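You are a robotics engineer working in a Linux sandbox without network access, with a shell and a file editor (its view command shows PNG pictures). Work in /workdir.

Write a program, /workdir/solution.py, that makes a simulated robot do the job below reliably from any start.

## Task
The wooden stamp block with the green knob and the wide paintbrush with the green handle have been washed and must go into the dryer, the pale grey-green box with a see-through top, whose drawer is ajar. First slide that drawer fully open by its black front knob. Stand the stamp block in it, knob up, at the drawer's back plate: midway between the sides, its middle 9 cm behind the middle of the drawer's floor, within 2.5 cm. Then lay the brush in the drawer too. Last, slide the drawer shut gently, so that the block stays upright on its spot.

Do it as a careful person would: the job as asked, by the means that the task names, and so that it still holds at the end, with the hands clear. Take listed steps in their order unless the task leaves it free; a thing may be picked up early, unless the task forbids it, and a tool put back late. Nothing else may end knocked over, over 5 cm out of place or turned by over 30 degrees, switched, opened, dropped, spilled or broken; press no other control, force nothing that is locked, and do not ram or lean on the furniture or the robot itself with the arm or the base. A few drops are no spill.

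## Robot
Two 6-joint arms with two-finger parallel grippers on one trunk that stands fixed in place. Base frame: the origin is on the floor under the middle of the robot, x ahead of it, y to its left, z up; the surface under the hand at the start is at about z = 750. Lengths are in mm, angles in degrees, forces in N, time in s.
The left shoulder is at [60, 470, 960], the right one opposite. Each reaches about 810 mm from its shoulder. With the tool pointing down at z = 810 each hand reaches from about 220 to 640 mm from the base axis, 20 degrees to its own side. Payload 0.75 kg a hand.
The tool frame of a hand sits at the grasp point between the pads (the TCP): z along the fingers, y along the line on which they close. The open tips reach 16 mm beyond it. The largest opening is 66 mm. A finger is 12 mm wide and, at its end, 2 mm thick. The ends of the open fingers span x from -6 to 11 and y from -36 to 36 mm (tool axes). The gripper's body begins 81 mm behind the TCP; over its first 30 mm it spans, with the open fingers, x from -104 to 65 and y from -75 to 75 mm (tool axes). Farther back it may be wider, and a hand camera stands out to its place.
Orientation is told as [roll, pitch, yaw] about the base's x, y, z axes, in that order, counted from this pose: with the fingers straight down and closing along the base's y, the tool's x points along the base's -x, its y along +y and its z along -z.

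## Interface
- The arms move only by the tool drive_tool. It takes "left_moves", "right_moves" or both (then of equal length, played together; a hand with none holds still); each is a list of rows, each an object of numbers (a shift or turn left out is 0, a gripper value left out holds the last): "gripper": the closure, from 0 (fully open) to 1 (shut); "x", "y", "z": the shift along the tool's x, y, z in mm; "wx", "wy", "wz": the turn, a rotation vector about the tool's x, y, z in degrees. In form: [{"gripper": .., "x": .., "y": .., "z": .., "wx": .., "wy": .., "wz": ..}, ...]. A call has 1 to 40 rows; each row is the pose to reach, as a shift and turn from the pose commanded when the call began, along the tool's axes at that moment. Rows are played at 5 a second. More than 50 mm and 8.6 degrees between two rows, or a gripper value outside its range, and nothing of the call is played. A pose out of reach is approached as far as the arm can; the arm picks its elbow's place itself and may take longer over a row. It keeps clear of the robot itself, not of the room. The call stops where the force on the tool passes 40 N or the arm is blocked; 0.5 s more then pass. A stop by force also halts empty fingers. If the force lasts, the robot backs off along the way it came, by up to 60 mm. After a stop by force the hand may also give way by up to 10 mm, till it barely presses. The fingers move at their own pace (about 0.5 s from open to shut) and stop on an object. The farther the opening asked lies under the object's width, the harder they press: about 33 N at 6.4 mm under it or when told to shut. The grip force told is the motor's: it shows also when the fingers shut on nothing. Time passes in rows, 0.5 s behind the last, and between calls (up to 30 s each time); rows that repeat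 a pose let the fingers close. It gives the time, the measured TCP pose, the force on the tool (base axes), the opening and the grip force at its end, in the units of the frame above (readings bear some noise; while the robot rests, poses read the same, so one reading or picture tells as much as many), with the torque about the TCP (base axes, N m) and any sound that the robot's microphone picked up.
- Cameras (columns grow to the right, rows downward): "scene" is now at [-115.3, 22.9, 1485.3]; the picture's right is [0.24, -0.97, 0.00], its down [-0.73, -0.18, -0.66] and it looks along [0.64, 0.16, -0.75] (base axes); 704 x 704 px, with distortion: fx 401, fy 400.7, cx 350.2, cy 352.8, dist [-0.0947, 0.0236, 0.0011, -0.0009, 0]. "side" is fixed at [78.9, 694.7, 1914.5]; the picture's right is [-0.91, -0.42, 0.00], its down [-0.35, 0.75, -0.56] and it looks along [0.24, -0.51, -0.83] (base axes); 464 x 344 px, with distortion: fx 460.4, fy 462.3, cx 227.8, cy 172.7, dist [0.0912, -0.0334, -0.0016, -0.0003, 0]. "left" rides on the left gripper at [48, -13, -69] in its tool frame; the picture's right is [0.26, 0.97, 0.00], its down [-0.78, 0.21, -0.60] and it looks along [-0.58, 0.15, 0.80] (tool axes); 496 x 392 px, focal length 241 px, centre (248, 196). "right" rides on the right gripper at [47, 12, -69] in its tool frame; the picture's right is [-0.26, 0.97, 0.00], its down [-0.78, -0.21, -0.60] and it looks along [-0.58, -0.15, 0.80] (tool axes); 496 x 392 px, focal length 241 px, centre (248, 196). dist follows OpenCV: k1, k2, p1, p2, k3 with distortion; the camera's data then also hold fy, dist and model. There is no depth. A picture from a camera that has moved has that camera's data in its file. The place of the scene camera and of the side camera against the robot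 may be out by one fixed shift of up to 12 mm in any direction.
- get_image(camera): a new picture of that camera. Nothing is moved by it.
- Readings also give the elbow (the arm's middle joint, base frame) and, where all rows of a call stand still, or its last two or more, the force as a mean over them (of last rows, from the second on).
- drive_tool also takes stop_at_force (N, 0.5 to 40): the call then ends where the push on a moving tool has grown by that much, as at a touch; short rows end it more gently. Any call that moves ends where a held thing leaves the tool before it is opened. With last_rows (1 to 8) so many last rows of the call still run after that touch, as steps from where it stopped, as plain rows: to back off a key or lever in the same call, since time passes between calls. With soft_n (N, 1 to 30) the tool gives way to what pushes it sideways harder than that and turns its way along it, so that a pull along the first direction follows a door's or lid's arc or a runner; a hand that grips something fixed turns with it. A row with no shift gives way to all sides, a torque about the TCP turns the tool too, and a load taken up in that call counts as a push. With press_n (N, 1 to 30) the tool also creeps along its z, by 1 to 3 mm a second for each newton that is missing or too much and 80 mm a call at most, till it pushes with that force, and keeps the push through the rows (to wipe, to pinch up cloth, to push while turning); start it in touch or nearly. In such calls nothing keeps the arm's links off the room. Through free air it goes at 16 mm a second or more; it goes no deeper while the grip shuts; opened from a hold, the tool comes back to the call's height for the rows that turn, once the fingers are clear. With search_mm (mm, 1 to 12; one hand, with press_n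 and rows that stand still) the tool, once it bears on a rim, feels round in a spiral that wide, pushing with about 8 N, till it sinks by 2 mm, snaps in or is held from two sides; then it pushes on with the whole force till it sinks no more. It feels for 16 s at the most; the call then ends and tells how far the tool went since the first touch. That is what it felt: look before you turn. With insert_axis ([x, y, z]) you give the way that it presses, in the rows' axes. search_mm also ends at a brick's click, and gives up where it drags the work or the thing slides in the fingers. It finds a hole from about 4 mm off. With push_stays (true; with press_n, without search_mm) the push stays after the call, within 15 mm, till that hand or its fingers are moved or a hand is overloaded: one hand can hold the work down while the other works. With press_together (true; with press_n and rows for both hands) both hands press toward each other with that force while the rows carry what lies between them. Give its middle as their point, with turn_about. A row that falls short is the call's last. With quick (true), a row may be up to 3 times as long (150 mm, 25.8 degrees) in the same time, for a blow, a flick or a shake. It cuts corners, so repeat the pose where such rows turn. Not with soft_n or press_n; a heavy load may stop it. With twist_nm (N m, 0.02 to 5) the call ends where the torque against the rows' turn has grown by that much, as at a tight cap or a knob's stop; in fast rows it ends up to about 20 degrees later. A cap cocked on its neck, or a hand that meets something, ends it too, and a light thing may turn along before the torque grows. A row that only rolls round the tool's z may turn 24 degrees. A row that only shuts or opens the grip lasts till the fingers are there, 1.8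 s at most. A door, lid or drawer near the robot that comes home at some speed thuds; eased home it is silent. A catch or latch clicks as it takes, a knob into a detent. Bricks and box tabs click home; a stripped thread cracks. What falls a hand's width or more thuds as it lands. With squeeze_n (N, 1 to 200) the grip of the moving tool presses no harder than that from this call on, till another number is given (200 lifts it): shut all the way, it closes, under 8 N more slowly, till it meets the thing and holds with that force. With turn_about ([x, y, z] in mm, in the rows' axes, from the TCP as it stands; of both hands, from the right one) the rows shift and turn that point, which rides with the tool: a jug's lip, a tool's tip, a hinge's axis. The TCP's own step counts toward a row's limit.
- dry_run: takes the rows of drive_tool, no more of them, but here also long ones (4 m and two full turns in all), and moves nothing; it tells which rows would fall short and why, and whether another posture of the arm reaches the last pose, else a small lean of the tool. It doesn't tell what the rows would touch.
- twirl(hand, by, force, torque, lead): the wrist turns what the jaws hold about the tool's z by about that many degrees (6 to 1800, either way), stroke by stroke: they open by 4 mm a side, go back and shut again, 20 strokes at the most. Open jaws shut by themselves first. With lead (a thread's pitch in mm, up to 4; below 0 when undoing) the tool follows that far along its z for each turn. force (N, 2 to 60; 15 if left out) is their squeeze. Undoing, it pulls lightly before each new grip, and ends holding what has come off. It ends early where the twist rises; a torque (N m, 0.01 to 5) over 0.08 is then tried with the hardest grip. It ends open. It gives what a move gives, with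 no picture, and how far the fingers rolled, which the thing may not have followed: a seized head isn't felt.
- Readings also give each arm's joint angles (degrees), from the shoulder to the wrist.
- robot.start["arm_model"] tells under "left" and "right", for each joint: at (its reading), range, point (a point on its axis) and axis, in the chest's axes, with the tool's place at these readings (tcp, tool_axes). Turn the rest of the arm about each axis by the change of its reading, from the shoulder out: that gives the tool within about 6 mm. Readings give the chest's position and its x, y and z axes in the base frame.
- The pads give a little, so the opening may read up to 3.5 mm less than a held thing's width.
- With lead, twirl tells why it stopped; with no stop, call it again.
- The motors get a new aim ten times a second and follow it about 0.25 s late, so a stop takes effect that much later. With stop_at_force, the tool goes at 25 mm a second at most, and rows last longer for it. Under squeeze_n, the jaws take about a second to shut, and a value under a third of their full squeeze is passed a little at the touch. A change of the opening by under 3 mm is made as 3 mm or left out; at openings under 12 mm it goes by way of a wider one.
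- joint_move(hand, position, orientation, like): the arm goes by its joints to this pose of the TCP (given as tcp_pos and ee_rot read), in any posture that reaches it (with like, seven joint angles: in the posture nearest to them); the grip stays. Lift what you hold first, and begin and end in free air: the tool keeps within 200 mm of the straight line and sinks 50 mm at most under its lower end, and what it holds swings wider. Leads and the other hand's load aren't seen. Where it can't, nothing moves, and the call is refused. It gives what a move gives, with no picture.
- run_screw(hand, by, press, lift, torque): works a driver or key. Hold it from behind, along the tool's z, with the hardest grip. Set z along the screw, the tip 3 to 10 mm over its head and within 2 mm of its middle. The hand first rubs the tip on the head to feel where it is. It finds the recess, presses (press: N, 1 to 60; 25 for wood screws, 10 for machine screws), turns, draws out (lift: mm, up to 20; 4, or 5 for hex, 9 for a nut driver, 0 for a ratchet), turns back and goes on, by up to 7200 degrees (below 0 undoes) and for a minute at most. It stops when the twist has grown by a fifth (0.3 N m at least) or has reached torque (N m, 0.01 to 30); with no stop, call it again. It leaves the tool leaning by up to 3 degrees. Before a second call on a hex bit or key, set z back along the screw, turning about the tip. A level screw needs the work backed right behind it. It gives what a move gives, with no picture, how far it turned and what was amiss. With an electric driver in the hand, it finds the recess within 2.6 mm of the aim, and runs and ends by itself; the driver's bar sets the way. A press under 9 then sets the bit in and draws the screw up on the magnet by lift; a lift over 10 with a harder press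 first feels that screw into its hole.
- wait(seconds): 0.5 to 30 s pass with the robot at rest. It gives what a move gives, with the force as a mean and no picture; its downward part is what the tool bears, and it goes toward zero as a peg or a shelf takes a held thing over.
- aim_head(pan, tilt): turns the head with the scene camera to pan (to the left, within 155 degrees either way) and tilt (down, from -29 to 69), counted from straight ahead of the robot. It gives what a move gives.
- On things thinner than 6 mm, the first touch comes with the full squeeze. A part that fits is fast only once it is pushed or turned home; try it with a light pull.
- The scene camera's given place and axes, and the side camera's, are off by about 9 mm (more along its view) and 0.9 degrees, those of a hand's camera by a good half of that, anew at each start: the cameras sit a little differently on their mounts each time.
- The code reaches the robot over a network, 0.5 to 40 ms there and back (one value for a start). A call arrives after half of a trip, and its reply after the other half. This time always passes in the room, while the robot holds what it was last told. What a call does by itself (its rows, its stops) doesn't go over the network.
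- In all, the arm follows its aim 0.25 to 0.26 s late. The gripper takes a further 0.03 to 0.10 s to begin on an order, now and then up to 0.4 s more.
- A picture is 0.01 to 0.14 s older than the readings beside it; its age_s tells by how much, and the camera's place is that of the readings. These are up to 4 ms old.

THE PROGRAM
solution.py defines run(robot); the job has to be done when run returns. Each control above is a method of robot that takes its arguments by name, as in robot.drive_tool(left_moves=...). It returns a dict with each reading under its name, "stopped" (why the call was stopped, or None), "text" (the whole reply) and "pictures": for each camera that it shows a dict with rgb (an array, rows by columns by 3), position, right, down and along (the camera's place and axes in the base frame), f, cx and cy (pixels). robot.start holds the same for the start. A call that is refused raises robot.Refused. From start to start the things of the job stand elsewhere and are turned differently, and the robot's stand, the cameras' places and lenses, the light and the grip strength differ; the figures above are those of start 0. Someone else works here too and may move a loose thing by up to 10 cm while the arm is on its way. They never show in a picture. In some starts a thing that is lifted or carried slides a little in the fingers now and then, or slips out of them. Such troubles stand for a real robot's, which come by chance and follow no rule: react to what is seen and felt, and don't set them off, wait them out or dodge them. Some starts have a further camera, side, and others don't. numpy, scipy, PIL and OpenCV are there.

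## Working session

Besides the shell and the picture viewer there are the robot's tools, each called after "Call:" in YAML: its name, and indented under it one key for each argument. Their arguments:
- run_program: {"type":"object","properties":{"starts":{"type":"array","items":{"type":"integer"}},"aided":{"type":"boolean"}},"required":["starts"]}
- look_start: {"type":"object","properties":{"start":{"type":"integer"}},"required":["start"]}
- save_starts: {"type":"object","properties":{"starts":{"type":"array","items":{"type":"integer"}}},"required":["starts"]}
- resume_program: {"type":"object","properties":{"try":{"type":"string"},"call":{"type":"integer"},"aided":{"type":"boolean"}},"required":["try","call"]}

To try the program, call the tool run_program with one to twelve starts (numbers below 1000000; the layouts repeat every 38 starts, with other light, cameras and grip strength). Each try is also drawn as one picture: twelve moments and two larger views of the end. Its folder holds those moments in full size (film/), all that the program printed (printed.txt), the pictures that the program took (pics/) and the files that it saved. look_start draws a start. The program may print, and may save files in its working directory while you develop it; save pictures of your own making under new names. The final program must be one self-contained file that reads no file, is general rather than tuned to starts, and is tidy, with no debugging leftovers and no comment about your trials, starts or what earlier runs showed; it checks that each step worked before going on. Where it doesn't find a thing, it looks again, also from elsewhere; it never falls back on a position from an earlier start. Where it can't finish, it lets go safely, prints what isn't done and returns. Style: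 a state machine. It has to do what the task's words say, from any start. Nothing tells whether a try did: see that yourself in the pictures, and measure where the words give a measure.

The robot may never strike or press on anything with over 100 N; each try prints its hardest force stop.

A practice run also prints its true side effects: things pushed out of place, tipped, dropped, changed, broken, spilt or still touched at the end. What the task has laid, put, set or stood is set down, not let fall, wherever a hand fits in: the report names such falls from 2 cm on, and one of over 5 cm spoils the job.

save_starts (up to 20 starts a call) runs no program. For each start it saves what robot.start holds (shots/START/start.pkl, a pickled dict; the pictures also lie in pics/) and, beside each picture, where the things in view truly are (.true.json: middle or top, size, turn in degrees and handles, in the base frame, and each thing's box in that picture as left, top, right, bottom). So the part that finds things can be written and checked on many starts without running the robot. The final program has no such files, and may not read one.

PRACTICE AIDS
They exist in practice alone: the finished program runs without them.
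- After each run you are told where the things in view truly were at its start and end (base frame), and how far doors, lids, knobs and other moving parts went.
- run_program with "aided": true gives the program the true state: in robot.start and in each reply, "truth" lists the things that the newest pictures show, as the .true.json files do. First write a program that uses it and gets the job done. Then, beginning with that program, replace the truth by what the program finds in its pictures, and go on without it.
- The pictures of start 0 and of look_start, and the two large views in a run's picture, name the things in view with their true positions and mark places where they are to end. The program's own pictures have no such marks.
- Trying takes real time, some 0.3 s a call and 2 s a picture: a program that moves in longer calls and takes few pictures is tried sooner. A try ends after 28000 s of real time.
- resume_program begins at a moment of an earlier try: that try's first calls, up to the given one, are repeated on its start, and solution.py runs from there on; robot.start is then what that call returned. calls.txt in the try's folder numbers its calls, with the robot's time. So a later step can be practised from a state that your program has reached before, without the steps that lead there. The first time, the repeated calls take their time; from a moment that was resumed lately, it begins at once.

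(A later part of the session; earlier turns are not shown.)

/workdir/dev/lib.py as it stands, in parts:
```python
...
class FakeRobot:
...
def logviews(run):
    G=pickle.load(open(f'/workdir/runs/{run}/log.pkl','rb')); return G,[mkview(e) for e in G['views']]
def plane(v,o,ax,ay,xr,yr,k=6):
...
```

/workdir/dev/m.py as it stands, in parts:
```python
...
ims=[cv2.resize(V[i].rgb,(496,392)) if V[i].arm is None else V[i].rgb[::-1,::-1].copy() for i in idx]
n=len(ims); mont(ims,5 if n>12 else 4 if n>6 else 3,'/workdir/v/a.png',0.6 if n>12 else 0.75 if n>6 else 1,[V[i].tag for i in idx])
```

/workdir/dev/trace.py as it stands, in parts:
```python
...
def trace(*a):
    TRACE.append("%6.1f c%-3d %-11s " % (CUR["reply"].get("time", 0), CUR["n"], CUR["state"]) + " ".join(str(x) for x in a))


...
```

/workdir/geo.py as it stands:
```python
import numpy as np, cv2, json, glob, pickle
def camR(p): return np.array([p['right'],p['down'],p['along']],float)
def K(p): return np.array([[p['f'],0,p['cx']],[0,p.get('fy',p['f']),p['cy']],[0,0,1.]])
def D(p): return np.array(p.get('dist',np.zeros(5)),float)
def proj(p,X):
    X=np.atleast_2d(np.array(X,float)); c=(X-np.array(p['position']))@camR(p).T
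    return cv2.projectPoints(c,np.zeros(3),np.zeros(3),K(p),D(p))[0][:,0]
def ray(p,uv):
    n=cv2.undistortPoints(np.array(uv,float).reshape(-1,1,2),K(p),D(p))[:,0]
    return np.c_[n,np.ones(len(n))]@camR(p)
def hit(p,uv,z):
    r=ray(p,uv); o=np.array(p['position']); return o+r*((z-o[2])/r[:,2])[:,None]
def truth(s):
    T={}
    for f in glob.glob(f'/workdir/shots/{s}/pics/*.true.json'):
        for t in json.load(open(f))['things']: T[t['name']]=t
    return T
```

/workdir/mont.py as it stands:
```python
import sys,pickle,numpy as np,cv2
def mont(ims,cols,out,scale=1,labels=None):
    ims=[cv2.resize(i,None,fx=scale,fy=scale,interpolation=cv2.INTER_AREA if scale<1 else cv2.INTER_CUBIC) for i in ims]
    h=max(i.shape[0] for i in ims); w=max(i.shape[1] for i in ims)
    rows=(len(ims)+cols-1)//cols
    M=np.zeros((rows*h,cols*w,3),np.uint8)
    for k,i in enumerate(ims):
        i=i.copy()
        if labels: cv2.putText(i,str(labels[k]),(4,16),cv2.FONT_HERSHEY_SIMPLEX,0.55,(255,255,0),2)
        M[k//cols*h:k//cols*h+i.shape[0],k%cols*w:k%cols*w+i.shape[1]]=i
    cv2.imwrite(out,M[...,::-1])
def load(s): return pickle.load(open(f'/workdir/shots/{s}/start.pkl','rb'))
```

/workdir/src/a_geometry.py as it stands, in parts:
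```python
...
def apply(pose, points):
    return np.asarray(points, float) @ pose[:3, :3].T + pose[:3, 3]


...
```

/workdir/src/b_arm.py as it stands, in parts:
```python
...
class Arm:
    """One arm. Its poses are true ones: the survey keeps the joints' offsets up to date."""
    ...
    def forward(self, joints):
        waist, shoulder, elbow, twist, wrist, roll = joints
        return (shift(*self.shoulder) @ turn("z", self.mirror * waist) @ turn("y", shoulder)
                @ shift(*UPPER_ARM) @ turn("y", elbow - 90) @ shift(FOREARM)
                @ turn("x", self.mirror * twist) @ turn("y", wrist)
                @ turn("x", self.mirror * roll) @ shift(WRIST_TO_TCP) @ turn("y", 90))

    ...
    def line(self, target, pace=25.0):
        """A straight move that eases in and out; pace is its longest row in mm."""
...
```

Call:
run_program:
  starts: [0,2,6,15]

```text
start 0: the program ran to its end; ended at 428 s after 231 calls; force stops 0; side effects: none; picture: runs/007_start0/film.png
truly, at the start (base frame, mm): dryer drawer middle [637.0, 185.0, 782.0], slid to 50.0 (shut 0.0, open 205.0); rubber stamp middle [325.0, 196.0, 783.0], turned -90.0 degrees; dryer tray top [682.0, 185.0, 765.0], turned -90.0 degrees; wide brush middle [318.0, 2.0, 756.0], turned -2.0 degrees; gesso cup middle [520.0, -20.0, 771.0], turned -90.0 degrees; gesso pump middle [659.0, -115.0, 923.0], slid to -0.0 (shut 0.0, open 13.0); mixing cup middle [620.0, -15.0, 771.0], turned -90.0 degrees; practice canvas board middle [535.0, -245.0, 752.0], turned -86.0 degrees; gesso bottle middle [670.0, -115.0, 820.0], turned -90.0 degrees
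truly, at the end (base frame, mm): dryer drawer middle [686.0, 185.0, 782.0], slid to -0.0 (shut 0.0, open 205.0); rubber stamp middle [795.0, 185.0, 800.0], turned -80.0 degrees; dryer tray top [732.0, 185.0, 765.0], turned -90.0 degrees; wide brush middle [673.0, 185.0, 773.0], turned 90.0 degrees; paint rag middle [292.0, -605.0, 751.0], its own corners [[200.0, -539.0, 751.0], [230.0, -697.0, 753.0], [384.0, -672.0, 753.0], [359.0, -514.0, 751.0]], 100% lying open; wheel head middle [535.0, -430.0, 789.0], turned to -0.0 degrees (shut 0.0, open 360.0); half-done ring painting middle [490.0, -635.0, 752.0], turned -96.0 degrees; banding wheel middle [535.0, -430.0, 765.0], turned -90.0 degrees
truly, parts that move: dryer drawer slides from 0 (shut) to 205 (open) mm: 50 at the start, -0 to 205 on the way, -0 at the end; gesso pump slides from 0 (shut) to 13 (open) mm: -0 at the start, -0 to -0 on the way, -0 at the end; wheel head turns from 0 (shut) to 360 (open) degrees: -0 at the start, -0 to -0 on the way, -0 at the end; mixer power button slides from 0 (shut) to 2 (open) mm: -0 at the start, -0 to -0 on the way, -0 at the end; mixer cup slides from 0 (shut) to 4 (open) mm: -0 at the start, -0 to -0 on the way, -0 at the end; dryer dial turns from 0 (shut) to 180 (open) degrees: 0 at the start, 0 to 0 on the way, 0 at the end; dryer fan turns from 0 (shut) to 360 (open) degrees: 0 at the start, 0 to 0 on the way, 0 at the end; mixer counterweight turns from 0 (shut) to 360 (open) degrees: 0 at the start, 0 to 0 on the way, 0 at the end
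Could not set a thing down: there is no clear way for the left hand
Could not pick a thing up: the left arm stopped: stopped in row 8 (left hand): the held thing left the tool; the commanded pose is now the measured on
Could not pick a thing up: the jaws are 0 mm apart, so they missed the brush
Could not pick a thing up: the brush is no longer there
Could not pick a thing up: the brush is no longer there
Could not pick a thing up: the brush is no longer there
Could not pick a thing up: the brush is no longer there
Could not pick a thing up: the brush is no longer there
Could not pick a thing up: the brush is no longer there
Done: the stamp stands at the back plate, the brush lies by it, the drawer is shut.

start 2: the program ran to its end; ended at 287 s after 136 calls; force stops 2, the hardest at 40 N; side effects: none; picture: runs/007_start2/film.png
truly, at the start (base frame, mm): dryer drawer middle [686.0, 135.0, 782.0], slid to 50.0 (shut 0.0, open 205.0); rubber stamp middle [391.0, 161.0, 783.0], turned -90.0 degrees; dryer tray top [732.0, 135.0, 765.0], turned -90.0 degrees; wide brush middle [281.0, -172.0, 756.0], turned 98.0 degrees; gesso cup middle [570.0, -70.0, 771.0], turned -90.0 degrees; gesso pump middle [709.0, -165.0, 923.0], slid to -0.0 (shut 0.0, open 13.0); practice canvas board middle [585.0, -295.0, 752.0], turned -86.0 degrees; mixing cup middle [670.0, -65.0, 771.0], turned -90.0 degrees; gesso bottle middle [720.0, -165.0, 820.0], turned -90.0 degrees
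truly, at the end (base frame, mm): dryer drawer middle [736.0, 135.0, 782.0], slid to -0.0 (shut 0.0, open 205.0); rubber stamp middle [849.0, 135.0, 800.0], turned -103.0 degrees; dryer tray top [782.0, 135.0, 765.0], turned -90.0 degrees; wide brush middle [751.0, 135.0, 773.0], turned 91.0 degrees; paint rag middle [342.0, -655.0, 751.0], its own corners [[250.0, -589.0, 751.0], [280.0, -747.0, 753.0], [434.0, -722.0, 753.0], [409.0, -564.0, 751.0]], 100% lying open; wheel head middle [585.0, -480.0, 789.0], turned to -0.0 degrees (shut 0.0, open 360.0)
truly, parts that move: dryer drawer slides from 0 (shut) to 205 (open) mm: 50 at the start, -0 to 205 on the way, -0 at the end; gesso pump slides from 0 (shut) to 13 (open) mm: -0 at the start, -0 to -0 on the way, -0 at the end; wheel head turns from 0 (shut) to 360 (open) degrees: -0 at the start, -0 to -0 on the way, -0 at the end; mixer power button slides from 0 (shut) to 2 (open) mm: -0 at the start, -0 to -0 on the way, -0 at the end; dryer dial turns from 0 (shut) to 180 (open) degrees: 0 at the start, 0 to 0 on the way, 0 at the end; dryer fan turns from 0 (shut) to 360 (open) degrees: 0 at the start, 0 to 0.1 on the way, 0.1 at the end; mixer cup slides from 0 (shut) to 4 (open) mm: -0 at the start, -0 to -0 on the way, -0 at the end; mixer counterweight turns from 0 (shut) to 360 (open) degrees: 0 at the start, 0 to 0 on the way, 0 at the end
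Could not pick a thing up: the right arm stopped: stopped in row 2 (right hand): the force on the tool passed its limit at 40 N (the readings are from
Could not slide the drawer shut: the left arm stopped: stopped in row 12 (left hand): the force on the tool passed its limit at 40 N (the readings are
Done: the stamp stands at the back plate, the brush lies by it, the drawer is shut.

start 6: the program ran to its end; ended at 180 s after 94 calls; force stops 0; side effects: none; picture: runs/007_start6/film.png
truly, at the start (base frame, mm): dryer drawer middle [586.0, 185.0, 782.0], slid to 50.0 (shut 0.0, open 205.0); rubber stamp middle [248.0, 175.0, 783.0], turned -90.0 degrees; dryer tray top [632.0, 185.0, 765.0], turned -90.0 degrees; wide brush middle [332.0, -76.0, 756.0], turned 151.0 degrees; gesso cup middle [470.0, -20.0, 771.0], turned -90.0 degrees; gesso pump middle [609.0, -115.0, 923.0], slid to -0.0 (shut 0.0, open 13.0); mixing cup middle [570.0, -15.0, 771.0], turned -90.0 degrees; practice canvas board middle [485.0, -245.0, 752.0], turned -86.0 degrees; gesso bottle middle [620.0, -115.0, 820.0], turned -90.0 degrees
truly, at the end (base frame, mm): dryer drawer middle [431.0, 186.0, 782.0], slid to 205.0 (shut 0.0, open 205.0); rubber stamp middle [248.0, 175.0, 783.0], turned -90.0 degrees; dryer tray top [476.0, 186.0, 765.0], turned -90.0 degrees; wide brush middle [332.0, -76.0, 756.0], turned 151.0 degrees; gesso cup middle [470.0, -20.0, 771.0], turned -90.0 degrees; paint rag middle [242.0, -605.0, 751.0], its own corners [[150.0, -539.0, 751.0], [180.0, -697.0, 753.0], [334.0, -672.0, 753.0], [309.0, -514.0, 751.0]], 100% lying open; mixing cup middle [570.0, -15.0, 771.0], turned -90.0 degrees; wheel head middle [485.0,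 -430.0, 789.0], turned to -0.0 degrees (shut 0.0, open 360.0); half-done ring painting middle [440.0, -635.0, 752.0], turned -96.0 degrees; banding wheel middle [485.0, -430.0, 765.0], turned -90.0 degrees; gesso pump middle [609.0, -115.0, 923.0], slid to -0.0 (shut 0.0, open 13.0); gesso bottle middle [620.0, -115.0, 820.0], turned -90.0 degrees
truly, parts that move: dryer drawer slides from 0 (shut) to 205 (open) mm: 50 at the start, 49.5 to 205 on the way, 205 at the end; gesso pump slides from 0 (shut) to 13 (open) mm: -0 at the start, -0 to -0 on the way, -0 at the end; wheel head turns from 0 (shut) to 360 (open) degrees: -0 at the start, -0 to -0 on the way, -0 at the end; mixer power button slides from 0 (shut) to 2 (open) mm: -0 at the start, -0 to -0 on the way, -0 at the end; mixer cup slides from 0 (shut) to 4 (open) mm: -0 at the start, -0 to -0 on the way, -0 at the end; mixer counterweight turns from 0 (shut) to 360 (open) degrees: 0 at the start, 0 to 0 on the way, 0 at the end; dryer dial turns from 0 (shut) to 180 (open) degrees: 0 at the start, 0 to 0 on the way, 0 at the end; dryer fan turns from 0 (shut) to 360 (open) degrees: 0 at the start, 0 to 0 on the way, 0 at the end
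Could not pick a thing up: the stamp is no longer there
Could not pick a thing up: the stamp is no longer there
Could not pick a thing up: the stamp is no longer there
Could not pick a thing up: the stamp is no longer there
Could not pick a thing up: the stamp is no longer there
Could not pick a thing up: the stamp is no longer there
Could not pick a thing up: the stamp is no longer there
Could not pick a thing up: the stamp is no longer there
Could not pick a thing up: the stamp is no longer there
Could not pick a thing up: the stamp is no longer there
Could not pick a thing up: the stamp is no longer there
Could not pick a thing up: the stamp is no longer there
Could not pick a thing up: the stamp is no longer there
Could not pick a thing up: the stamp is no longer there
Not done: stand the stamp at the back plate; lay the brush in the drawer; slide the drawer shut; take the hands clear.

start 15: the program ran to its end; ended at 283 s after 148 calls; force stops 0; side effects: none; picture: runs/007_start15/film.png
truly, at the start (base frame, mm): dryer drawer middle [637.0, 135.0, 782.0], slid to 50.0 (shut 0.0, open 205.0); rubber stamp middle [283.0, 124.0, 783.0], turned -90.0 degrees; dryer tray top [682.0, 135.0, 765.0], turned -90.0 degrees; wide brush middle [468.0, 47.0, 756.0], turned -179.0 degrees; gesso cup middle [520.0, -70.0, 771.0], turned -90.0 degrees; gesso pump middle [659.0, -165.0, 923.0], slid to -0.0 (shut 0.0, open 13.0)
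truly, at the end (base frame, mm): dryer drawer middle [686.0, 135.0, 782.0], slid to -0.0 (shut 0.0, open 205.0); rubber stamp middle [795.0, 135.0, 800.0], turned 101.0 degrees; dryer tray top [732.0, 135.0, 765.0], turned -90.0 degrees; wide brush middle [676.0, 135.0, 773.0], turned 75.0 degrees; paint rag middle [292.0, -655.0, 751.0], its own corners [[200.0, -589.0, 751.0], [230.0, -747.0, 753.0], [384.0, -722.0, 753.0], [359.0, -564.0, 751.0]], 100% lying open; wheel head middle [535.0, -480.0, 789.0], turned to -0.0 degrees (shut 0.0, open 360.0); banding wheel middle [535.0, -480.0, 765.0], turned -90.0 degrees; half-done ring painting middle [490.0, -685.0, 752.0], turned -96.0 degrees
truly, parts that move: dryer drawer slides from 0 (shut) to 205 (open) mm: 50 at the start, -0 to 205 on the way, -0 at the end; gesso pump slides from 0 (shut) to 13 (open) mm: -0 at the start, -0 to -0 on the way, -0 at the end; wheel head turns from 0 (shut) to 360 (open) degrees: -0 at the start, -0 to -0 on the way, -0 at the end; mixer power button slides from 0 (shut) to 2 (open) mm: -0 at the start, -0 to -0 on the way, -0 at the end; mixer cup slides from 0 (shut) to 4 (open) mm: -0 at the start, -0 to -0 on the way, -0 at the end; dryer dial turns from 0 (shut) to 180 (open) degrees: 0 at the start, 0 to 0 on the way, 0 at the end; dryer fan turns from 0 (shut) to 360 (open) degrees: 0 at the start, 0 to 0 on the way, 0 at the end; mixer counterweight turns from 0 (shut) to 360 (open) degrees: 0 at the start, 0 to 0 on the way, 0 at the end
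Could not set a thing down: there is no clear way for the left hand
Could not set a thing down: there is no clear way for the left hand
Done: the stamp stands at the back plate, the brush lies by it, the drawer is shut.
```

```bash
cd /workdir && cat > dev/tr.sh <<'EOF'
#!/bin/bash
# tr.sh RUN [from call] [to call]: short trace; with a range, the full one
if [ -z "$2" ]; then grep -E "PRINT|opening|spot|direct|aside|calibrated|heard|Trace|Error|held" /workdir/runs/$1/trace.txt | cut -c1-170
else awk -v a=$2 -v b=$3 '{n=substr($2,2)+0; if(n>=a&&n<=b)print}' /workdir/runs/$1/trace.txt | cut -c1-${4:-260}; fi
EOF
chmod +x dev/tr.sh; for r in 0 2 15; do echo == $r; dev/tr.sh 007_start$r; done
```

```text
== 0
  51.8 c17  CLEAR_WAY   calibrated [-0.   0.  -0.4  2.8 -3.4  0.2] opening 48.5 [632.6 175.  750.9] -0.7
  60.9 c20  CLEAR_WAY   spot brush [-288.7 -183.6    5.8] up0.02 hx-2 hz-2 [341.6  -5.1 756.7]
  63.6 c23  CLEAR_WAY   spot stamp [-297.4    9.1   55.5] up1.00 hx179 hz0 [335.3 187.7 806.4]
  68.5 c25  OPEN_DRAWER opening 50.4
  85.0 c34  OPEN_DRAWER opening 205.2
  89.7 c38  OPEN_DRAWER opening 206.1
  91.7 c40  STAND_STAMP spot stamp [-299.5    9.8   55.5] up1.00 hx180 hz0 [333.3 188.4 806.4]
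  91.7 c40  STAND_STAMP direct 4.5 1s [-19.    0.   72.5] up1.00 hx-168 hz0
  95.7 c42  PICK_UP     spot stamp [-299.    12.2   55.5] up1.00 hx-178 hz0 [333.7 190.8 806.4]
 107.9 c52  SET_DOWN    PRINT Could not set a thing down: there is no clear way for the left hand
 128.4 c68  STAND_STAMP spot stamp [-22.4  -0.4  72.5] up1.00 hx-169 hz0 [610.2 174.8 823.4]
 133.6 c70  LAY_BRUSH   spot brush [-288.9 -184.5    5.8] up0.02 hx-2 hz-2 [341.5  -6.  756.7]
 133.6 c70  LAY_BRUSH   direct 0.4 0s [-113.   -16.    22.8] up0.02 hx-90 hz-90
 145.6 c73  PICK_UP     spot brush [-286.1 -183.8    5.8] up0.02 hx-2 hz-2 [344.3  -5.4 756.7]
 158.0 c82  PICK_UP       l 8  [341.4  10.2 837.6] F [ 2.8 -6.3  1. ] w 0.0 26.3 {'stopped': 'stopped in row 8 (left hand): the held thing left the tool; the commanded po
 158.0 c82  PICK_UP     PRINT Could not pick a thing up: the left arm stopped: stopped in row 8 (left hand): the held thing left the tool; the commanded pose is now the m
 168.2 c88  LAY_BRUSH   spot brush [-285.2 -183.7    5.8] up0.02 hx-1 hz-1 [345.1  -5.3 756.7]
 168.2 c88  LAY_BRUSH   direct 0.4 0s [-113.   -16.    22.8] up0.02 hx-90 hz-90
 172.7 c90  PICK_UP     spot brush [-284.2 -184.9    5.8] up0.02 hx-1 hz-1 [346.1  -6.5 756.7]
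 182.4 c98  PICK_UP     PRINT Could not pick a thing up: the jaws are 0 mm apart, so they missed the brush
 191.4 c103 LAY_BRUSH   spot brush False False
 195.8 c105 LAY_BRUSH   spot brush False False
 210.9 c110 LAY_BRUSH   spot brush False False
 214.5 c112 LAY_BRUSH   spot brush [-389.3 -193.     5.8] up0.02 hx4 hz4 [240.9 -13.2 756.7]
 214.5 c112 LAY_BRUSH   direct 0.2 0s [-138.    16.    22.8] up0.02 hx90 hz90
 216.9 c114 PICK_UP     spot brush False False
 216.9 c114 PICK_UP     PRINT Could not pick a thing up: the brush is no longer there
 219.3 c116 LAY_BRUSH   spot brush False False
 221.8 c118 LAY_BRUSH   spot brush False False
 233.3 c122 LAY_BRUSH   spot brush False False
 236.9 c124 LAY_BRUSH   spot brush [-390.7 -192.     5.8] up0.02 hx4 hz4 [239.5 -12.3 756.7]
 236.9 c124 LAY_BRUSH   direct 0.2 0s [-138.    16.    22.8] up0.02 hx90 hz90
 239.3 c126 PICK_UP     spot brush False False
 239.3 c126 PICK_UP     PRINT Could not pick a thing up: the brush is no longer there
 241.7 c128 LAY_BRUSH   spot brush False False
 244.1 c130 LAY_BRUSH   spot brush False False
 258.6 c135 LAY_BRUSH   spot brush False False
 262.2 c137 LAY_BRUSH   spot brush [-390.4 -192.3    5.8] up0.02 hx4 hz4 [239.9 -12.5 756.7]
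 262.2 c137 LAY_BRUSH   direct 0.2 0s [-138.    16.    22.8] up0.02 hx90 hz90
 264.6 c139 PICK_UP     spot brush False False
 264.6 c139 PICK_UP     PRINT Could not pick a thing up: the brush is no longer there
 267.1 c141 LAY_BRUSH   spot brush False False
 269.6 c143 LAY_BRUSH   spot brush False False
 284.1 c148 LAY_BRUSH   spot brush False False
 287.6 c150 LAY_BRUSH   spot brush [-389.6 -192.3    5.8] up0.02 hx4 hz4 [240.6 -12.6 756.7]
 287.6 c150 LAY_BRUSH   direct 0.2 0s [-138.    16.    22.8] up0.02 hx90 hz90
 290.1 c152 PICK_UP     spot brush False False
 290.1 c152 PICK_UP     PRINT Could not pick a thing up: the brush is no longer there
 292.5 c154 LAY_BRUSH   spot brush False False
 295.0 c156 LAY_BRUSH   spot brush False False
 306.3 c160 LAY_BRUSH   spot brush False False
 309.9 c162 LAY_BRUSH   spot brush [-389.8 -192.5    5.8] up0.02 hx4 hz4 [240.4 -12.8 756.7]
 309.9 c162 LAY_BRUSH   direct 0.2 0s [-138.    16.    22.8] up0.02 hx90 hz90
 312.3 c164 PICK_UP     spot brush False False
 312.3 c164 PICK_UP     PRINT Could not pick a thing up: the brush is no longer there
 314.8 c166 LAY_BRUSH   spot brush False False
 317.3 c168 LAY_BRUSH   spot brush False False
 328.7 c172 LAY_BRUSH   spot brush False False
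 332.1 c174 LAY_BRUSH   spot brush [-389.8 -192.2    5.8] up0.02 hx4 hz4 [240.4 -12.5 756.7]
 332.1 c174 LAY_BRUSH   direct 0.2 0s [-138.    16.    22.8] up0.02 hx90 hz90
 334.6 c176 PICK_UP     spot brush False False
 334.6 c176 PICK_UP     PRINT Could not pick a thing up: the brush is no longer there
 337.0 c178 LAY_BRUSH   spot brush False False
 339.6 c180 LAY_BRUSH   spot brush False False
 350.8 c184 LAY_BRUSH   spot brush False False
 354.4 c186 LAY_BRUSH   spot brush [-389.9 -193.1    5.8] up0.02 hx4 hz4 [240.3 -13.4 756.7]
 354.4 c186 LAY_BRUSH   direct 0.2 0s [-138.    16.    22.8] up0.02 hx90 hz90
 356.9 c188 PICK_UP     spot brush [-386.8 -193.3    5.8] up0.02 hx4 hz4 [243.4 -13.6 756.7]
 391.6 c212 LAY_BRUSH   spot brush False False
 395.1 c214 LAY_BRUSH   spot brush [-140.7   19.2   22.8] up0.02 hx90 hz90 [492.2 195.9 773.7]
 396.9 c216 SHUT_DRAWER spot stamp [-22.4   0.4  72.5] up1.00 hx-165 hz0 [610.2 175.6 823.4]
 400.7 c218 SHUT_DRAWER opening 190.7
 418.0 c226 SHUT_DRAWER   l 15  [603.8 186.5 804. ] F [-29.5  13.3   7.8] w 20.5 33.0 {'heard': 'click'}
 418.0 c226 SHUT_DRAWER opening -0.1
 422.7 c230 SHUT_DRAWER opening 0.8
 427.7 c231 WITHDRAW    PRINT Done: the stamp stands at the back plate, the brush lies by it, the drawer is shut.
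== 2
  36.8 c15  CLEAR_WAY   calibrated [-1.3 -0.2 -0.2  6.5  0.8  0.2] opening 49.5 [666.5 121.8 750.2] -0.7
  44.6 c18  CLEAR_WAY   spot brush [-394.4 -299.8    5.8] up0.02 hx98 hz98 [ 268.5 -173.2  756. ]
  49.8 c23  CLEAR_WAY   spot stamp [-282.4   28.6   55.5] up1.00 hx-179 hz0 [384.5 153.8 805.7]
  54.0 c25  OPEN_DRAWER opening 49.6
  70.4 c34  OPEN_DRAWER opening 204.5
  75.1 c38  OPEN_DRAWER opening 206.0
  77.3 c40  STAND_STAMP spot stamp [-282.7   26.6   55.5] up1.00 hx179 hz0 [384.2 151.8 805.7]
  77.3 c40  STAND_STAMP direct 13.2 1s [-19.    0.   72.5] up1.00 hx168 hz0
  92.4 c42  STAND_STAMP aside 12.3 14s ('left', '[-340.   -90.    55.5] up1.00 hx90 hz0')
 103.0 c44  PICK_UP     spot stamp [-284.6   24.1   55.5] up1.00 hx-179 hz0 [382.3 149.3 805.7]
 133.5 c66  STAND_STAMP spot stamp [-19.1   1.   72.5] up1.00 hx156 hz0 [647.5 123.  822.7]
 138.7 c68  LAY_BRUSH   spot brush [-396.5 -295.6    5.8] up0.02 hx97 hz97 [ 266.5 -169.   756. ]
 138.7 c68  LAY_BRUSH   direct inf 0s None
 147.1 c70  LAY_BRUSH   aside 6.7 4s ('right', '[-370.  -180.     5.8] up0.02 hx90 hz90')
 169.9 c80  PICK_UP     calibrated [ 0.1 -2.   1.7  0.2 -0.8 -4.7] opening 191.7 [674.5 136.3 749. ] -0.1
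 175.9 c82  PICK_UP     spot brush [-400.9 -299.2    5.8] up0.02 hx98 hz98 [ 273.2 -162.3  754.8]
 181.7 c86  PICK_UP     PRINT Could not pick a thing up: the right arm stopped: stopped in row 2 (right hand): the force on the tool passed its limit at 40 N (the reading
 199.0 c93  LAY_BRUSH   spot brush [-375.  -190.9    5.8] up0.02 hx85 hz85 [299.2 -54.1 754.8]
 199.0 c93  LAY_BRUSH   direct 9.5 0s [-113.    16.    22.8] up0.02 hx90 hz90
 206.5 c95  LAY_BRUSH   aside 5.3 4s ('left', '[-370.  -180.     5.8] up0.02 hx90 hz90')
 216.8 c97  PICK_UP     spot brush [-376.  -191.     5.8] up0.02 hx86 hz86 [298.3 -54.1 754.8]
 245.2 c117 LAY_BRUSH   spot brush False False
 251.9 c119 LAY_BRUSH   spot brush [-113.3   16.6   22.8] up0.02 hx91 hz91 [561.3 153.1 771.8]
 256.8 c121 SHUT_DRAWER opening 193.1
 273.4 c129 SHUT_DRAWER   l 12  [647.1 117.3 808.9] F [-0.6  0.9  1.9] w 20.0 22.9 {'stopped': 'stopped in row 12 (left hand): the force on the tool passed its limit at 4
 273.4 c129 SHUT_DRAWER opening -1.9
 273.4 c129 SHUT_DRAWER PRINT Could not slide the drawer shut: the left arm stopped: stopped in row 12 (left hand): the force on the tool passed its limit at 40 N (the re
 281.7 c135 SHUT_DRAWER opening -1.0
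 287.2 c136 WITHDRAW    PRINT Done: the stamp stands at the back plate, the brush lies by it, the drawer is shut.
== 15
  37.6 c15  CLEAR_WAY   calibrated [-0.8 -0.3 -0.   4.1 -0.5 -0.9] opening 49.0 [621.4 128.2 750. ] -0.1
  44.7 c18  CLEAR_WAY   spot brush False False
  47.4 c20  CLEAR_WAY   spot brush False False
  51.0 c24  CLEAR_WAY   spot brush False False
  53.3 c26  CLEAR_WAY   spot brush [-161.2  -84.3    5.8] up0.02 hx-178 hz-178 [460.1  44.3 755.8]
  60.3 c28  CLEAR_WAY   aside 0.8 3s ('left', '[-340.  -150.     5.8] up0.02 hx90 hz90')
  71.8 c31  PICK_UP     spot brush [-169.5  -87.9    5.8] up0.02 hx-178 hz-178 [451.7  40.7 755.8]
  84.3 c41  SET_DOWN    PRINT Could not set a thing down: there is no clear way for the left hand
 120.5 c57  CLEAR_WAY   spot brush [-341.9 -144.     5.8] up0.02 hx90 hz90 [279.3 -15.1 755.8]
 123.3 c60  CLEAR_WAY   spot stamp [-341.9  -10.4   55.5] up1.00 hx180 hz0 [279.5 118.5 805.5]
 126.7 c62  OPEN_DRAWER opening 50.5
 143.1 c71  OPEN_DRAWER opening 205.3
 147.9 c75  OPEN_DRAWER opening 206.5
 149.8 c77  STAND_STAMP spot stamp [-342.2   -9.    55.5] up1.00 hx178 hz0 [279.2 119.9 805.5]
 149.8 c77  STAND_STAMP direct 6.1 1s [-19.   -0.   72.5] up1.00 hx12 hz0
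 161.0 c80  PICK_UP     spot stamp [-336.9  -10.1   55.5] up1.00 hx-179 hz0 [284.5 118.8 805.5]
 170.2 c87  SET_DOWN    PRINT Could not set a thing down: there is no clear way for the left hand
 199.3 c103 STAND_STAMP spot stamp [-21.    0.3  72.5] up1.00 hx17 hz0 [600.4 128.6 822.5]
 203.5 c105 LAY_BRUSH   spot brush [-342.7 -145.3    5.8] up0.02 hx90 hz90 [278.4 -16.3 755.8]
 203.5 c105 LAY_BRUSH   direct 0.2 0s [-133.9   15.5   22.8] up0.02 hx75 hz75
 206.1 c107 PICK_UP     spot brush [-341.3 -146.4    5.8] up0.02 hx90 hz90 [279.8 -17.5 755.8]
 241.0 c131 LAY_BRUSH   spot brush [-131.2   15.9   22.8] up0.02 hx75 hz75 [490.3 144.4 772.8]
 248.6 c133 SHUT_DRAWER spot stamp [-17.   -0.2  72.5] up1.00 hx12 hz0 [604.5 128.1 822.5]
 256.1 c135 SHUT_DRAWER opening 190.8
 273.4 c143 SHUT_DRAWER   l 14  [599.7 128.9 807.6] F [-26.7  16.6   8. ] w 21.1 24.3 {'heard': 'click'}
 273.4 c143 SHUT_DRAWER opening 0.0
 278.2 c147 SHUT_DRAWER opening 0.5
 283.4 c148 WITHDRAW    PRINT Done: the stamp stands at the back plate, the brush lies by it, the drawer is shut.
```

```bash
cd /workdir && dev/tr.sh 007_start0 42 66 150 | grep -v look; echo; dev/tr.sh 007_start0 74 98 330 | grep -v look
```

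```text
  95.7 c42  PICK_UP     spot stamp [-299.    12.2   55.5] up1.00 hx-178 hz0 [333.7 190.8 806.4]
  97.4 c43  PICK_UP       l 3 g0.32 [303.9 212.7 868.1] F [ 4.9 -6.5 -6.4] w 45.0 0.1 
  98.7 c44  PICK_UP       l 4  [324.4 208.1 833.5] F [-7.7  8.4  5.2] w 45.0 0.1 
  98.7 c44  PICK_UP        line err [-1.9  1.5 -2.4] [0.2 0.4 0.2]
 100.4 c45  PICK_UP       l 6  [340.2 203.1 807.6] F [-7.3  7.   6.2] w 45.0 0.0 
 100.4 c45  PICK_UP        line err [-1.9  1.  -1.8] [ 0.1  0.2 -0. ]
 101.3 c46  PICK_UP       l 2  [341.3 202.2 808.2] F [-4.6  6.4  2. ] w 45.0 0.1 
 101.3 c46  PICK_UP        line err [-1.  -0.2 -1.6] [0.2 0.3 0.2]
 102.3 c47  PICK_UP       l 2  [344.4 201.8 810.2] F [ 0.7  1.  -2.1] w 45.0 0.1 
 102.3 c47  PICK_UP        line err [ 2.1 -0.6  0.6] [-0.2 -0.3 -0.3]
 103.2 c48  PICK_UP       l 2  [339.6 203.7 807.1] F [ 7.  -8.9 -5.5] w 45.0 0.0 
 103.2 c48  PICK_UP        line err [-2.8  1.6 -2.8] [-0.1  0.5  0.4]
 104.2 c49  PICK_UP       l 2  [343.1 201.3 808.3] F [-7.4  7.8  5.5] w 45.0 0.1 
 104.2 c49  PICK_UP        line err [-1.3 -0.2  1.6] [0.3 0.  0. ]
 105.7 c50  PICK_UP       l 4 g1.00 [343.9 201.  808.1] F [-6.3  7.1  5. ] w 22.4 32.9 
 107.9 c51  PICK_UP       l 8  [339.3 204.1 875.2] F [  1.3   0.8 -11.5] w 22.4 32.7 
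 107.9 c51  PICK_UP        line err [-0.9  0.3  0.1] [ 0.2  0.  -0. ]
 107.9 c51  SET_DOWN    ENTER
 107.9 c52  SET_DOWN    PRINT Could not set a thing down: there is no clear way for the left hand
 107.9 c52  RECOVER     ENTER
 109.7 c53  RECOVER       l 5  [336.5 205.4 898.2] F [  0.4   1.2 -10.8] w 22.4 32.7 
 109.7 c53  RECOVER        line err [-1.9  0.6 -1.9] [ 0.1  0.3 -0.1]
 109.7 c53  SET_DOWN    ENTER
 115.0 c55  SET_DOWN      l 23  [595.  190.4 882.6] F [-18.7  12.6  -0.1] w 22.4 32.5 
 117.0 c57  SET_DOWN      l 7  [595.2 191.4 820.7] F [ 3.2 -2.7  4.5] w 22.4 32.9 
 117.0 c57  SET_DOWN       line err [-2.4  2.7 -6.9] [-0.5  1.1  0.2]
 118.5 c58  SET_DOWN      l 5  [610.3 190.8 819.7] F [-19.1  11.8   3.8] w 22.4 33.2 
 118.5 c58  SET_DOWN       line err [-2.2  1.7 -5.9] [-0.2  0.7  0.1]
 119.4 c59  SET_DOWN      l 2  [612.  190.9 821.9] F [-9.1  6.7 -2.7] w 22.4 33.0 
 119.4 c59  SET_DOWN       line err [-0.2  1.6 -2.9] [-0.4  0.3 -0. ]
 120.4 c60  SET_DOWN      l 2  [612.2 188.7 821.7] F [ 19.9 -12.7  -6.5] w 22.4 32.9 
 120.4 c60  SET_DOWN       line err [-0.2 -0.  -3.2] [0.1 0.2 0. ]
 121.3 c61  SET_DOWN      l 2  [611.7 188.3 822.2] F [16.3 -9.9 -7.9] w 22.4 32.5 
 121.3 c61  SET_DOWN       line err [-0.7 -0.9 -3. ] [-0.1  0.1  0.2]
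 122.4 c62  SET_DOWN      l 3  [610.9 189.  819.7] F [11.4 -7.5  0.9] w 22.4 32.8 
 122.4 c62  SET_DOWN       line err [-0.9  0.1  2.7] [ 0.1 -0.3  0.1]
 124.0 c64  SET_DOWN      l 4 g0.32 [611.4 189.5 819.2] F [ 2.1 -2.6 -1. ] w 45.4 0.1 
 126.1 c65  SET_DOWN      l 8  [572.8 194.4 880.8] F [ 17.9 -11.9  -5. ] w 45.4 0.1 
 126.1 c65  SET_DOWN       line err [-1.7  0.6 -3. ] [-0.1  0.4  0.4]
 127.2 c66  SET_DOWN      l 3 g0.00 [571.7 195.4 880.6] F [11.1 -6.5 -6.1] w 65.9 0.1 
 127.2 c66  STAND_STAMP ENTER

 147.1 c74  PICK_UP       l 3 g0.52 [325.   12.3 835.3] F [-2.5  4.4  1.9] w 31.9 0.1 
 148.5 c75  PICK_UP       l 4  [335.2  12.3 797.8] F [-1.7  1.4  4. ] w 31.9 0.0 
 148.5 c75  PICK_UP        line err [ 0.2  1.3 -3.7] [ 0.5  0.  -0. ]
 150.2 c76  PICK_UP       l 6  [339.1  11.8 767.1] F [-7.3 12.6  4.8] w 31.9 0.0 
 150.2 c76  PICK_UP        line err [-1.2  0.8 -3.5] [ 0.3 -0.3 -0.2]
 151.2 c77  PICK_UP       l 2  [340.7  10.8 766.7] F [  6.9 -15.   -2.6] w 31.9 0.1 
 151.2 c77  PICK_UP        line err [ 0.3 -0.1 -3.6] [-0.   0.2  0.2]
 152.1 c78  PICK_UP       l 2  [339.8  11.9 767.6] F [ 3.4 -7.4 -7.6] w 31.9 0.0 
 152.1 c78  PICK_UP        line err [-0.4  1.1 -2.9] [ 0.3 -0.1  0.4]
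 153.1 c79  PICK_UP       l 2  [339.9  10.8 770.6] F [ 3.8 -9.5 -8.8] w 31.9 0.0 
 153.1 c79  PICK_UP        line err [-0.3  0.6 -0.2] [ 0.  -0.3 -0.4]
 154.0 c80  PICK_UP       l 2  [341.9   8.7 772.4] F [-2.2  5.7  2. ] w 31.9 0.1 
 154.0 c80  PICK_UP        line err [ 1.3 -2.4  6.5] [-0.8  0.4 -0. ]
 155.5 c81  PICK_UP       l 4 g1.00 [342.4   8.4 772.5] F [-1.2  3.3  2.4] w 10.6 33.0 
 158.0 c82  PICK_UP       l 8  [341.4  10.2 837.6] F [ 2.8 -6.3  1. ] w 0.0 26.3 {'stopped': 'stopped in row 8 (left hand): the held thing left the tool; the commanded pose is now the measured one', 'heard': 'thud', 'stopped in row 8 (left hand)': 'the held thing left the tool; the commanded pose is now the measured one'}
 158.0 c82  PICK_UP     PRINT Could not pick a thing up: the left arm stopped: stopped in row 8 (left hand): the held thing left the tool; the commanded pose is now the measured one
 158.0 c82  RECOVER     ENTER
 159.3 c83  RECOVER       l 3 g0.48 [341.5  10.1 837.4] F [ 4.4 -7.2  2.3] w 34.0 0.2 
 161.4 c84  RECOVER       l 8  [329.6  11.6 921.3] F [ 0.8  0.6 -8. ] w 34.0 0.0 
 161.4 c84  RECOVER        line err [ 0.3 -0.1 10.6] [-0.7  0.4 -0. ]
 162.7 c85  RECOVER       l 3 g0.00 [329.   11.  923.1] F [ 4.4 -6.9 -6. ] w 65.9 0.0 
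 162.7 c85  LAY_BRUSH   ENTER
 163.6 c86  LAY_BRUSH     joint_move 
 168.2 c87  LAY_BRUSH     l 20  [329.2  50.7 881.2] F [  9.2 -13.8  -3. ] w 65.9 0.0 
 168.2 c88  LAY_BRUSH   spot brush [-285.2 -183.7    5.8] up0.02 hx-1 hz-1 [345.1  -5.3 756.7]
 168.2 c88  LAY_BRUSH   direct 0.4 0s [-113.   -16.    22.8] up0.02 hx-90 hz-90
 168.2 c88  PICK_UP     ENTER
 172.7 c89  PICK_UP       l 18  [316.4  12.2 833.7] F [-6.4 17.9  1.8] w 65.9 0.2 
 172.7 c90  PICK_UP     spot brush [-284.2 -184.9    5.8] up0.02 hx-1 hz-1 [346.1  -6.5 756.7]
 174.1 c91  PICK_UP       l 3 g0.52 [316.9  12.  833.8] F [-3.1  8.3  3.3] w 31.9 0.1 
 175.4 c92  PICK_UP       l 4  [330.3  11.8 797. ] F [-7.  16.1  3.8] w 31.9 0.2 
 175.4 c92  PICK_UP        line err [-0.8  2.3 -2.9] [ 0.3 -0.3  0.3]
 177.2 c93  PICK_UP       l 6  [340.3   9.7 768.4] F [-8.5 15.5  6.8] w 31.7 0.0 
 177.2 c93  PICK_UP        line err [-1.7  0.9 -2.5] [ 0.3 -0.2  0.1]
 178.1 c94  PICK_UP       l 2  [342.9   8.2 768.4] F [ 0.3 -0.7  1.9] w 31.9 0.1 
 178.1 c94  PICK_UP        line err [ 1.  -0.6 -2.6] [-0.3  0.1  0.1]
 179.0 c95  PICK_UP       l 2  [342.1   9.7 769. ] F [ 0.7  0.8 -2.8] w 31.9 0.0 
 179.0 c95  PICK_UP        line err [-0.1  0.8 -1.9] [ 0.3 -0.1  0. ]
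 179.9 c96  PICK_UP       l 2  [342.    8.6 769.2] F [  8.8 -17.   -6.5] w 31.9 0.1 
 179.9 c96  PICK_UP        line err [ 0.  -0.2 -1.9] [ 0. -0.  0.]
 180.9 c97  PICK_UP       l 2  [342.9   6.8 769.1] F [-1.7  3.  -2.8] w 31.9 0.0 
 180.9 c97  PICK_UP        line err [-0.1 -1.8  2.1] [-0.5  0.1 -0.1]
 182.4 c98  PICK_UP       l 4 g1.00 [343.6   7.4 769.6] F [-1.   0.7 -1.9] w 0.0 25.6 
 182.4 c98  PICK_UP     PRINT Could not pick a thing up: the jaws are 0 mm apart, so they missed the brush
 182.4 c98  RECOVER     ENTER
```

```bash
cd /workdir && cat > dev/lag.py <<'EOF'
from lib import *
import matplotlib; matplotlib.use('Agg'); import matplotlib.pyplot as plt
runs=sys.argv[1:]
fig,ax=plt.subplots(len(runs),4,figsize=(16,3*len(runs)))
for r,run in enumerate(runs):
    G=pickle.load(open(f'/workdir/runs/{run}/log.pkl','rb')); arm=Arm(FakeRobot(load(0)),'left')
    for m in G['moves']:
        if 'read' not in m or m['side']!='left': continue
        P=np.vstack([m['read0'],m['path']]); d=P[-1]-P[max(0,len(P)//2-1)]; lag=m['read']-m['aim']
        reach=np.hypot(*(apply(arm.forward(m['read']),(0,0,-120))-arm.shoulder)[:2])
        for c,j in enumerate((0,1,2,4)):
            if abs(d[j])>0.5: ax[r,c].plot(reach,lag[j],'r^' if d[j]>0 else 'bv',alpha=.6); ax[r,c].set_title(f'{run} joint {j}'); ax[r,c].grid(True)
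plt.tight_layout(); plt.savefig('/workdir/v/a.png',dpi=85)
EOF
python3 dev/lag.py 007_start0 007_start2 007_start6 007_start15
```

```text
Traceback (most recent call last):
  File "/workdir/dev/lag.py", line 2, in <module>
    import matplotlib; matplotlib.use('Agg'); import matplotlib.pyplot as plt
    ^^^^^^^^^^^^^^^^^
ModuleNotFoundError: No module named 'matplotlib'
```

```bash
cd /workdir && cat >> dev/lib.py <<'EOF'
def scatter(pts,title,w=380,h=260,yr=None):
    """pts: (x,y,colour)"""
    im=np.full((h,w,3),255,np.uint8)
    if not pts: return im
    X=np.array([p[0] for p in pts]);Y=np.array([p[1] for p in pts]); x0,x1=X.min()-1e-6,X.max()+1e-6; y0,y1=yr or (Y.min()-.05,Y.max()+.05)
    fx=lambda x:int(35+(x-x0)/(x1-x0)*(w-45)); fy=lambda y:int(h-18-(y-y0)/(y1-y0)*(h-36))
    st=10**np.floor(np.log10((y1-y0)/2)); st*=5 if (y1-y0)/st>14 else 2 if (y1-y0)/st>8 else 1
    for y in np.arange(np.ceil(y0/st)*st,y1,st): cv2.line(im,(35,fy(y)),(w,fy(y)),(220,220,220),1); cv2.putText(im,'%.1f'%y,(0,fy(y)+4),0,.38,(0,0,0),1)
    for x in np.linspace(x0,x1,5): cv2.putText(im,'%.0f'%x,(fx(x)-12,h-4),0,.38,(0,0,0),1)
    for x,y,c in pts: cv2.circle(im,(fx(x),fy(y)),2,c,-1)
    cv2.putText(im,title,(40,12),0,.42,(0,0,0),1); return im
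EOF
cat > dev/lag.py <<'EOF'
from lib import *
runs=sys.argv[1:]; ims=[]
for r,run in enumerate(runs):
    G=pickle.load(open(f'/workdir/runs/{run}/log.pkl','rb')); arm=Arm(FakeRobot(load(0)),'left'); pts={j:[] for j in (0,1,2,4)}
    for m in G['moves']:
        if 'read' not in m or m['side']!='left': continue
        P=np.vstack([m['read0'],m['path']]); d=P[-1]-P[max(0,len(P)*3//4-1)]; lag=m['read']-m['aim']
        reach=np.hypot(*(apply(arm.forward(m['read']),(0,0,-120))-arm.shoulder)[:2])
        for j in pts:
            if abs(d[j])>0.4: pts[j].append((reach,lag[j],(255,0,0) if d[j]>0 else (0,0,255)))
    ims+=[scatter(pts[j],f'{run} joint {j}',yr=(-1,3.5) if j==1 else (-1.5,1.5)) for j in pts]
mont(ims,4,'/workdir/v/a.png')
EOF
python3 dev/lag.py 007_start0 007_start2 007_start6 007_start15
```

```text
(no output)
```

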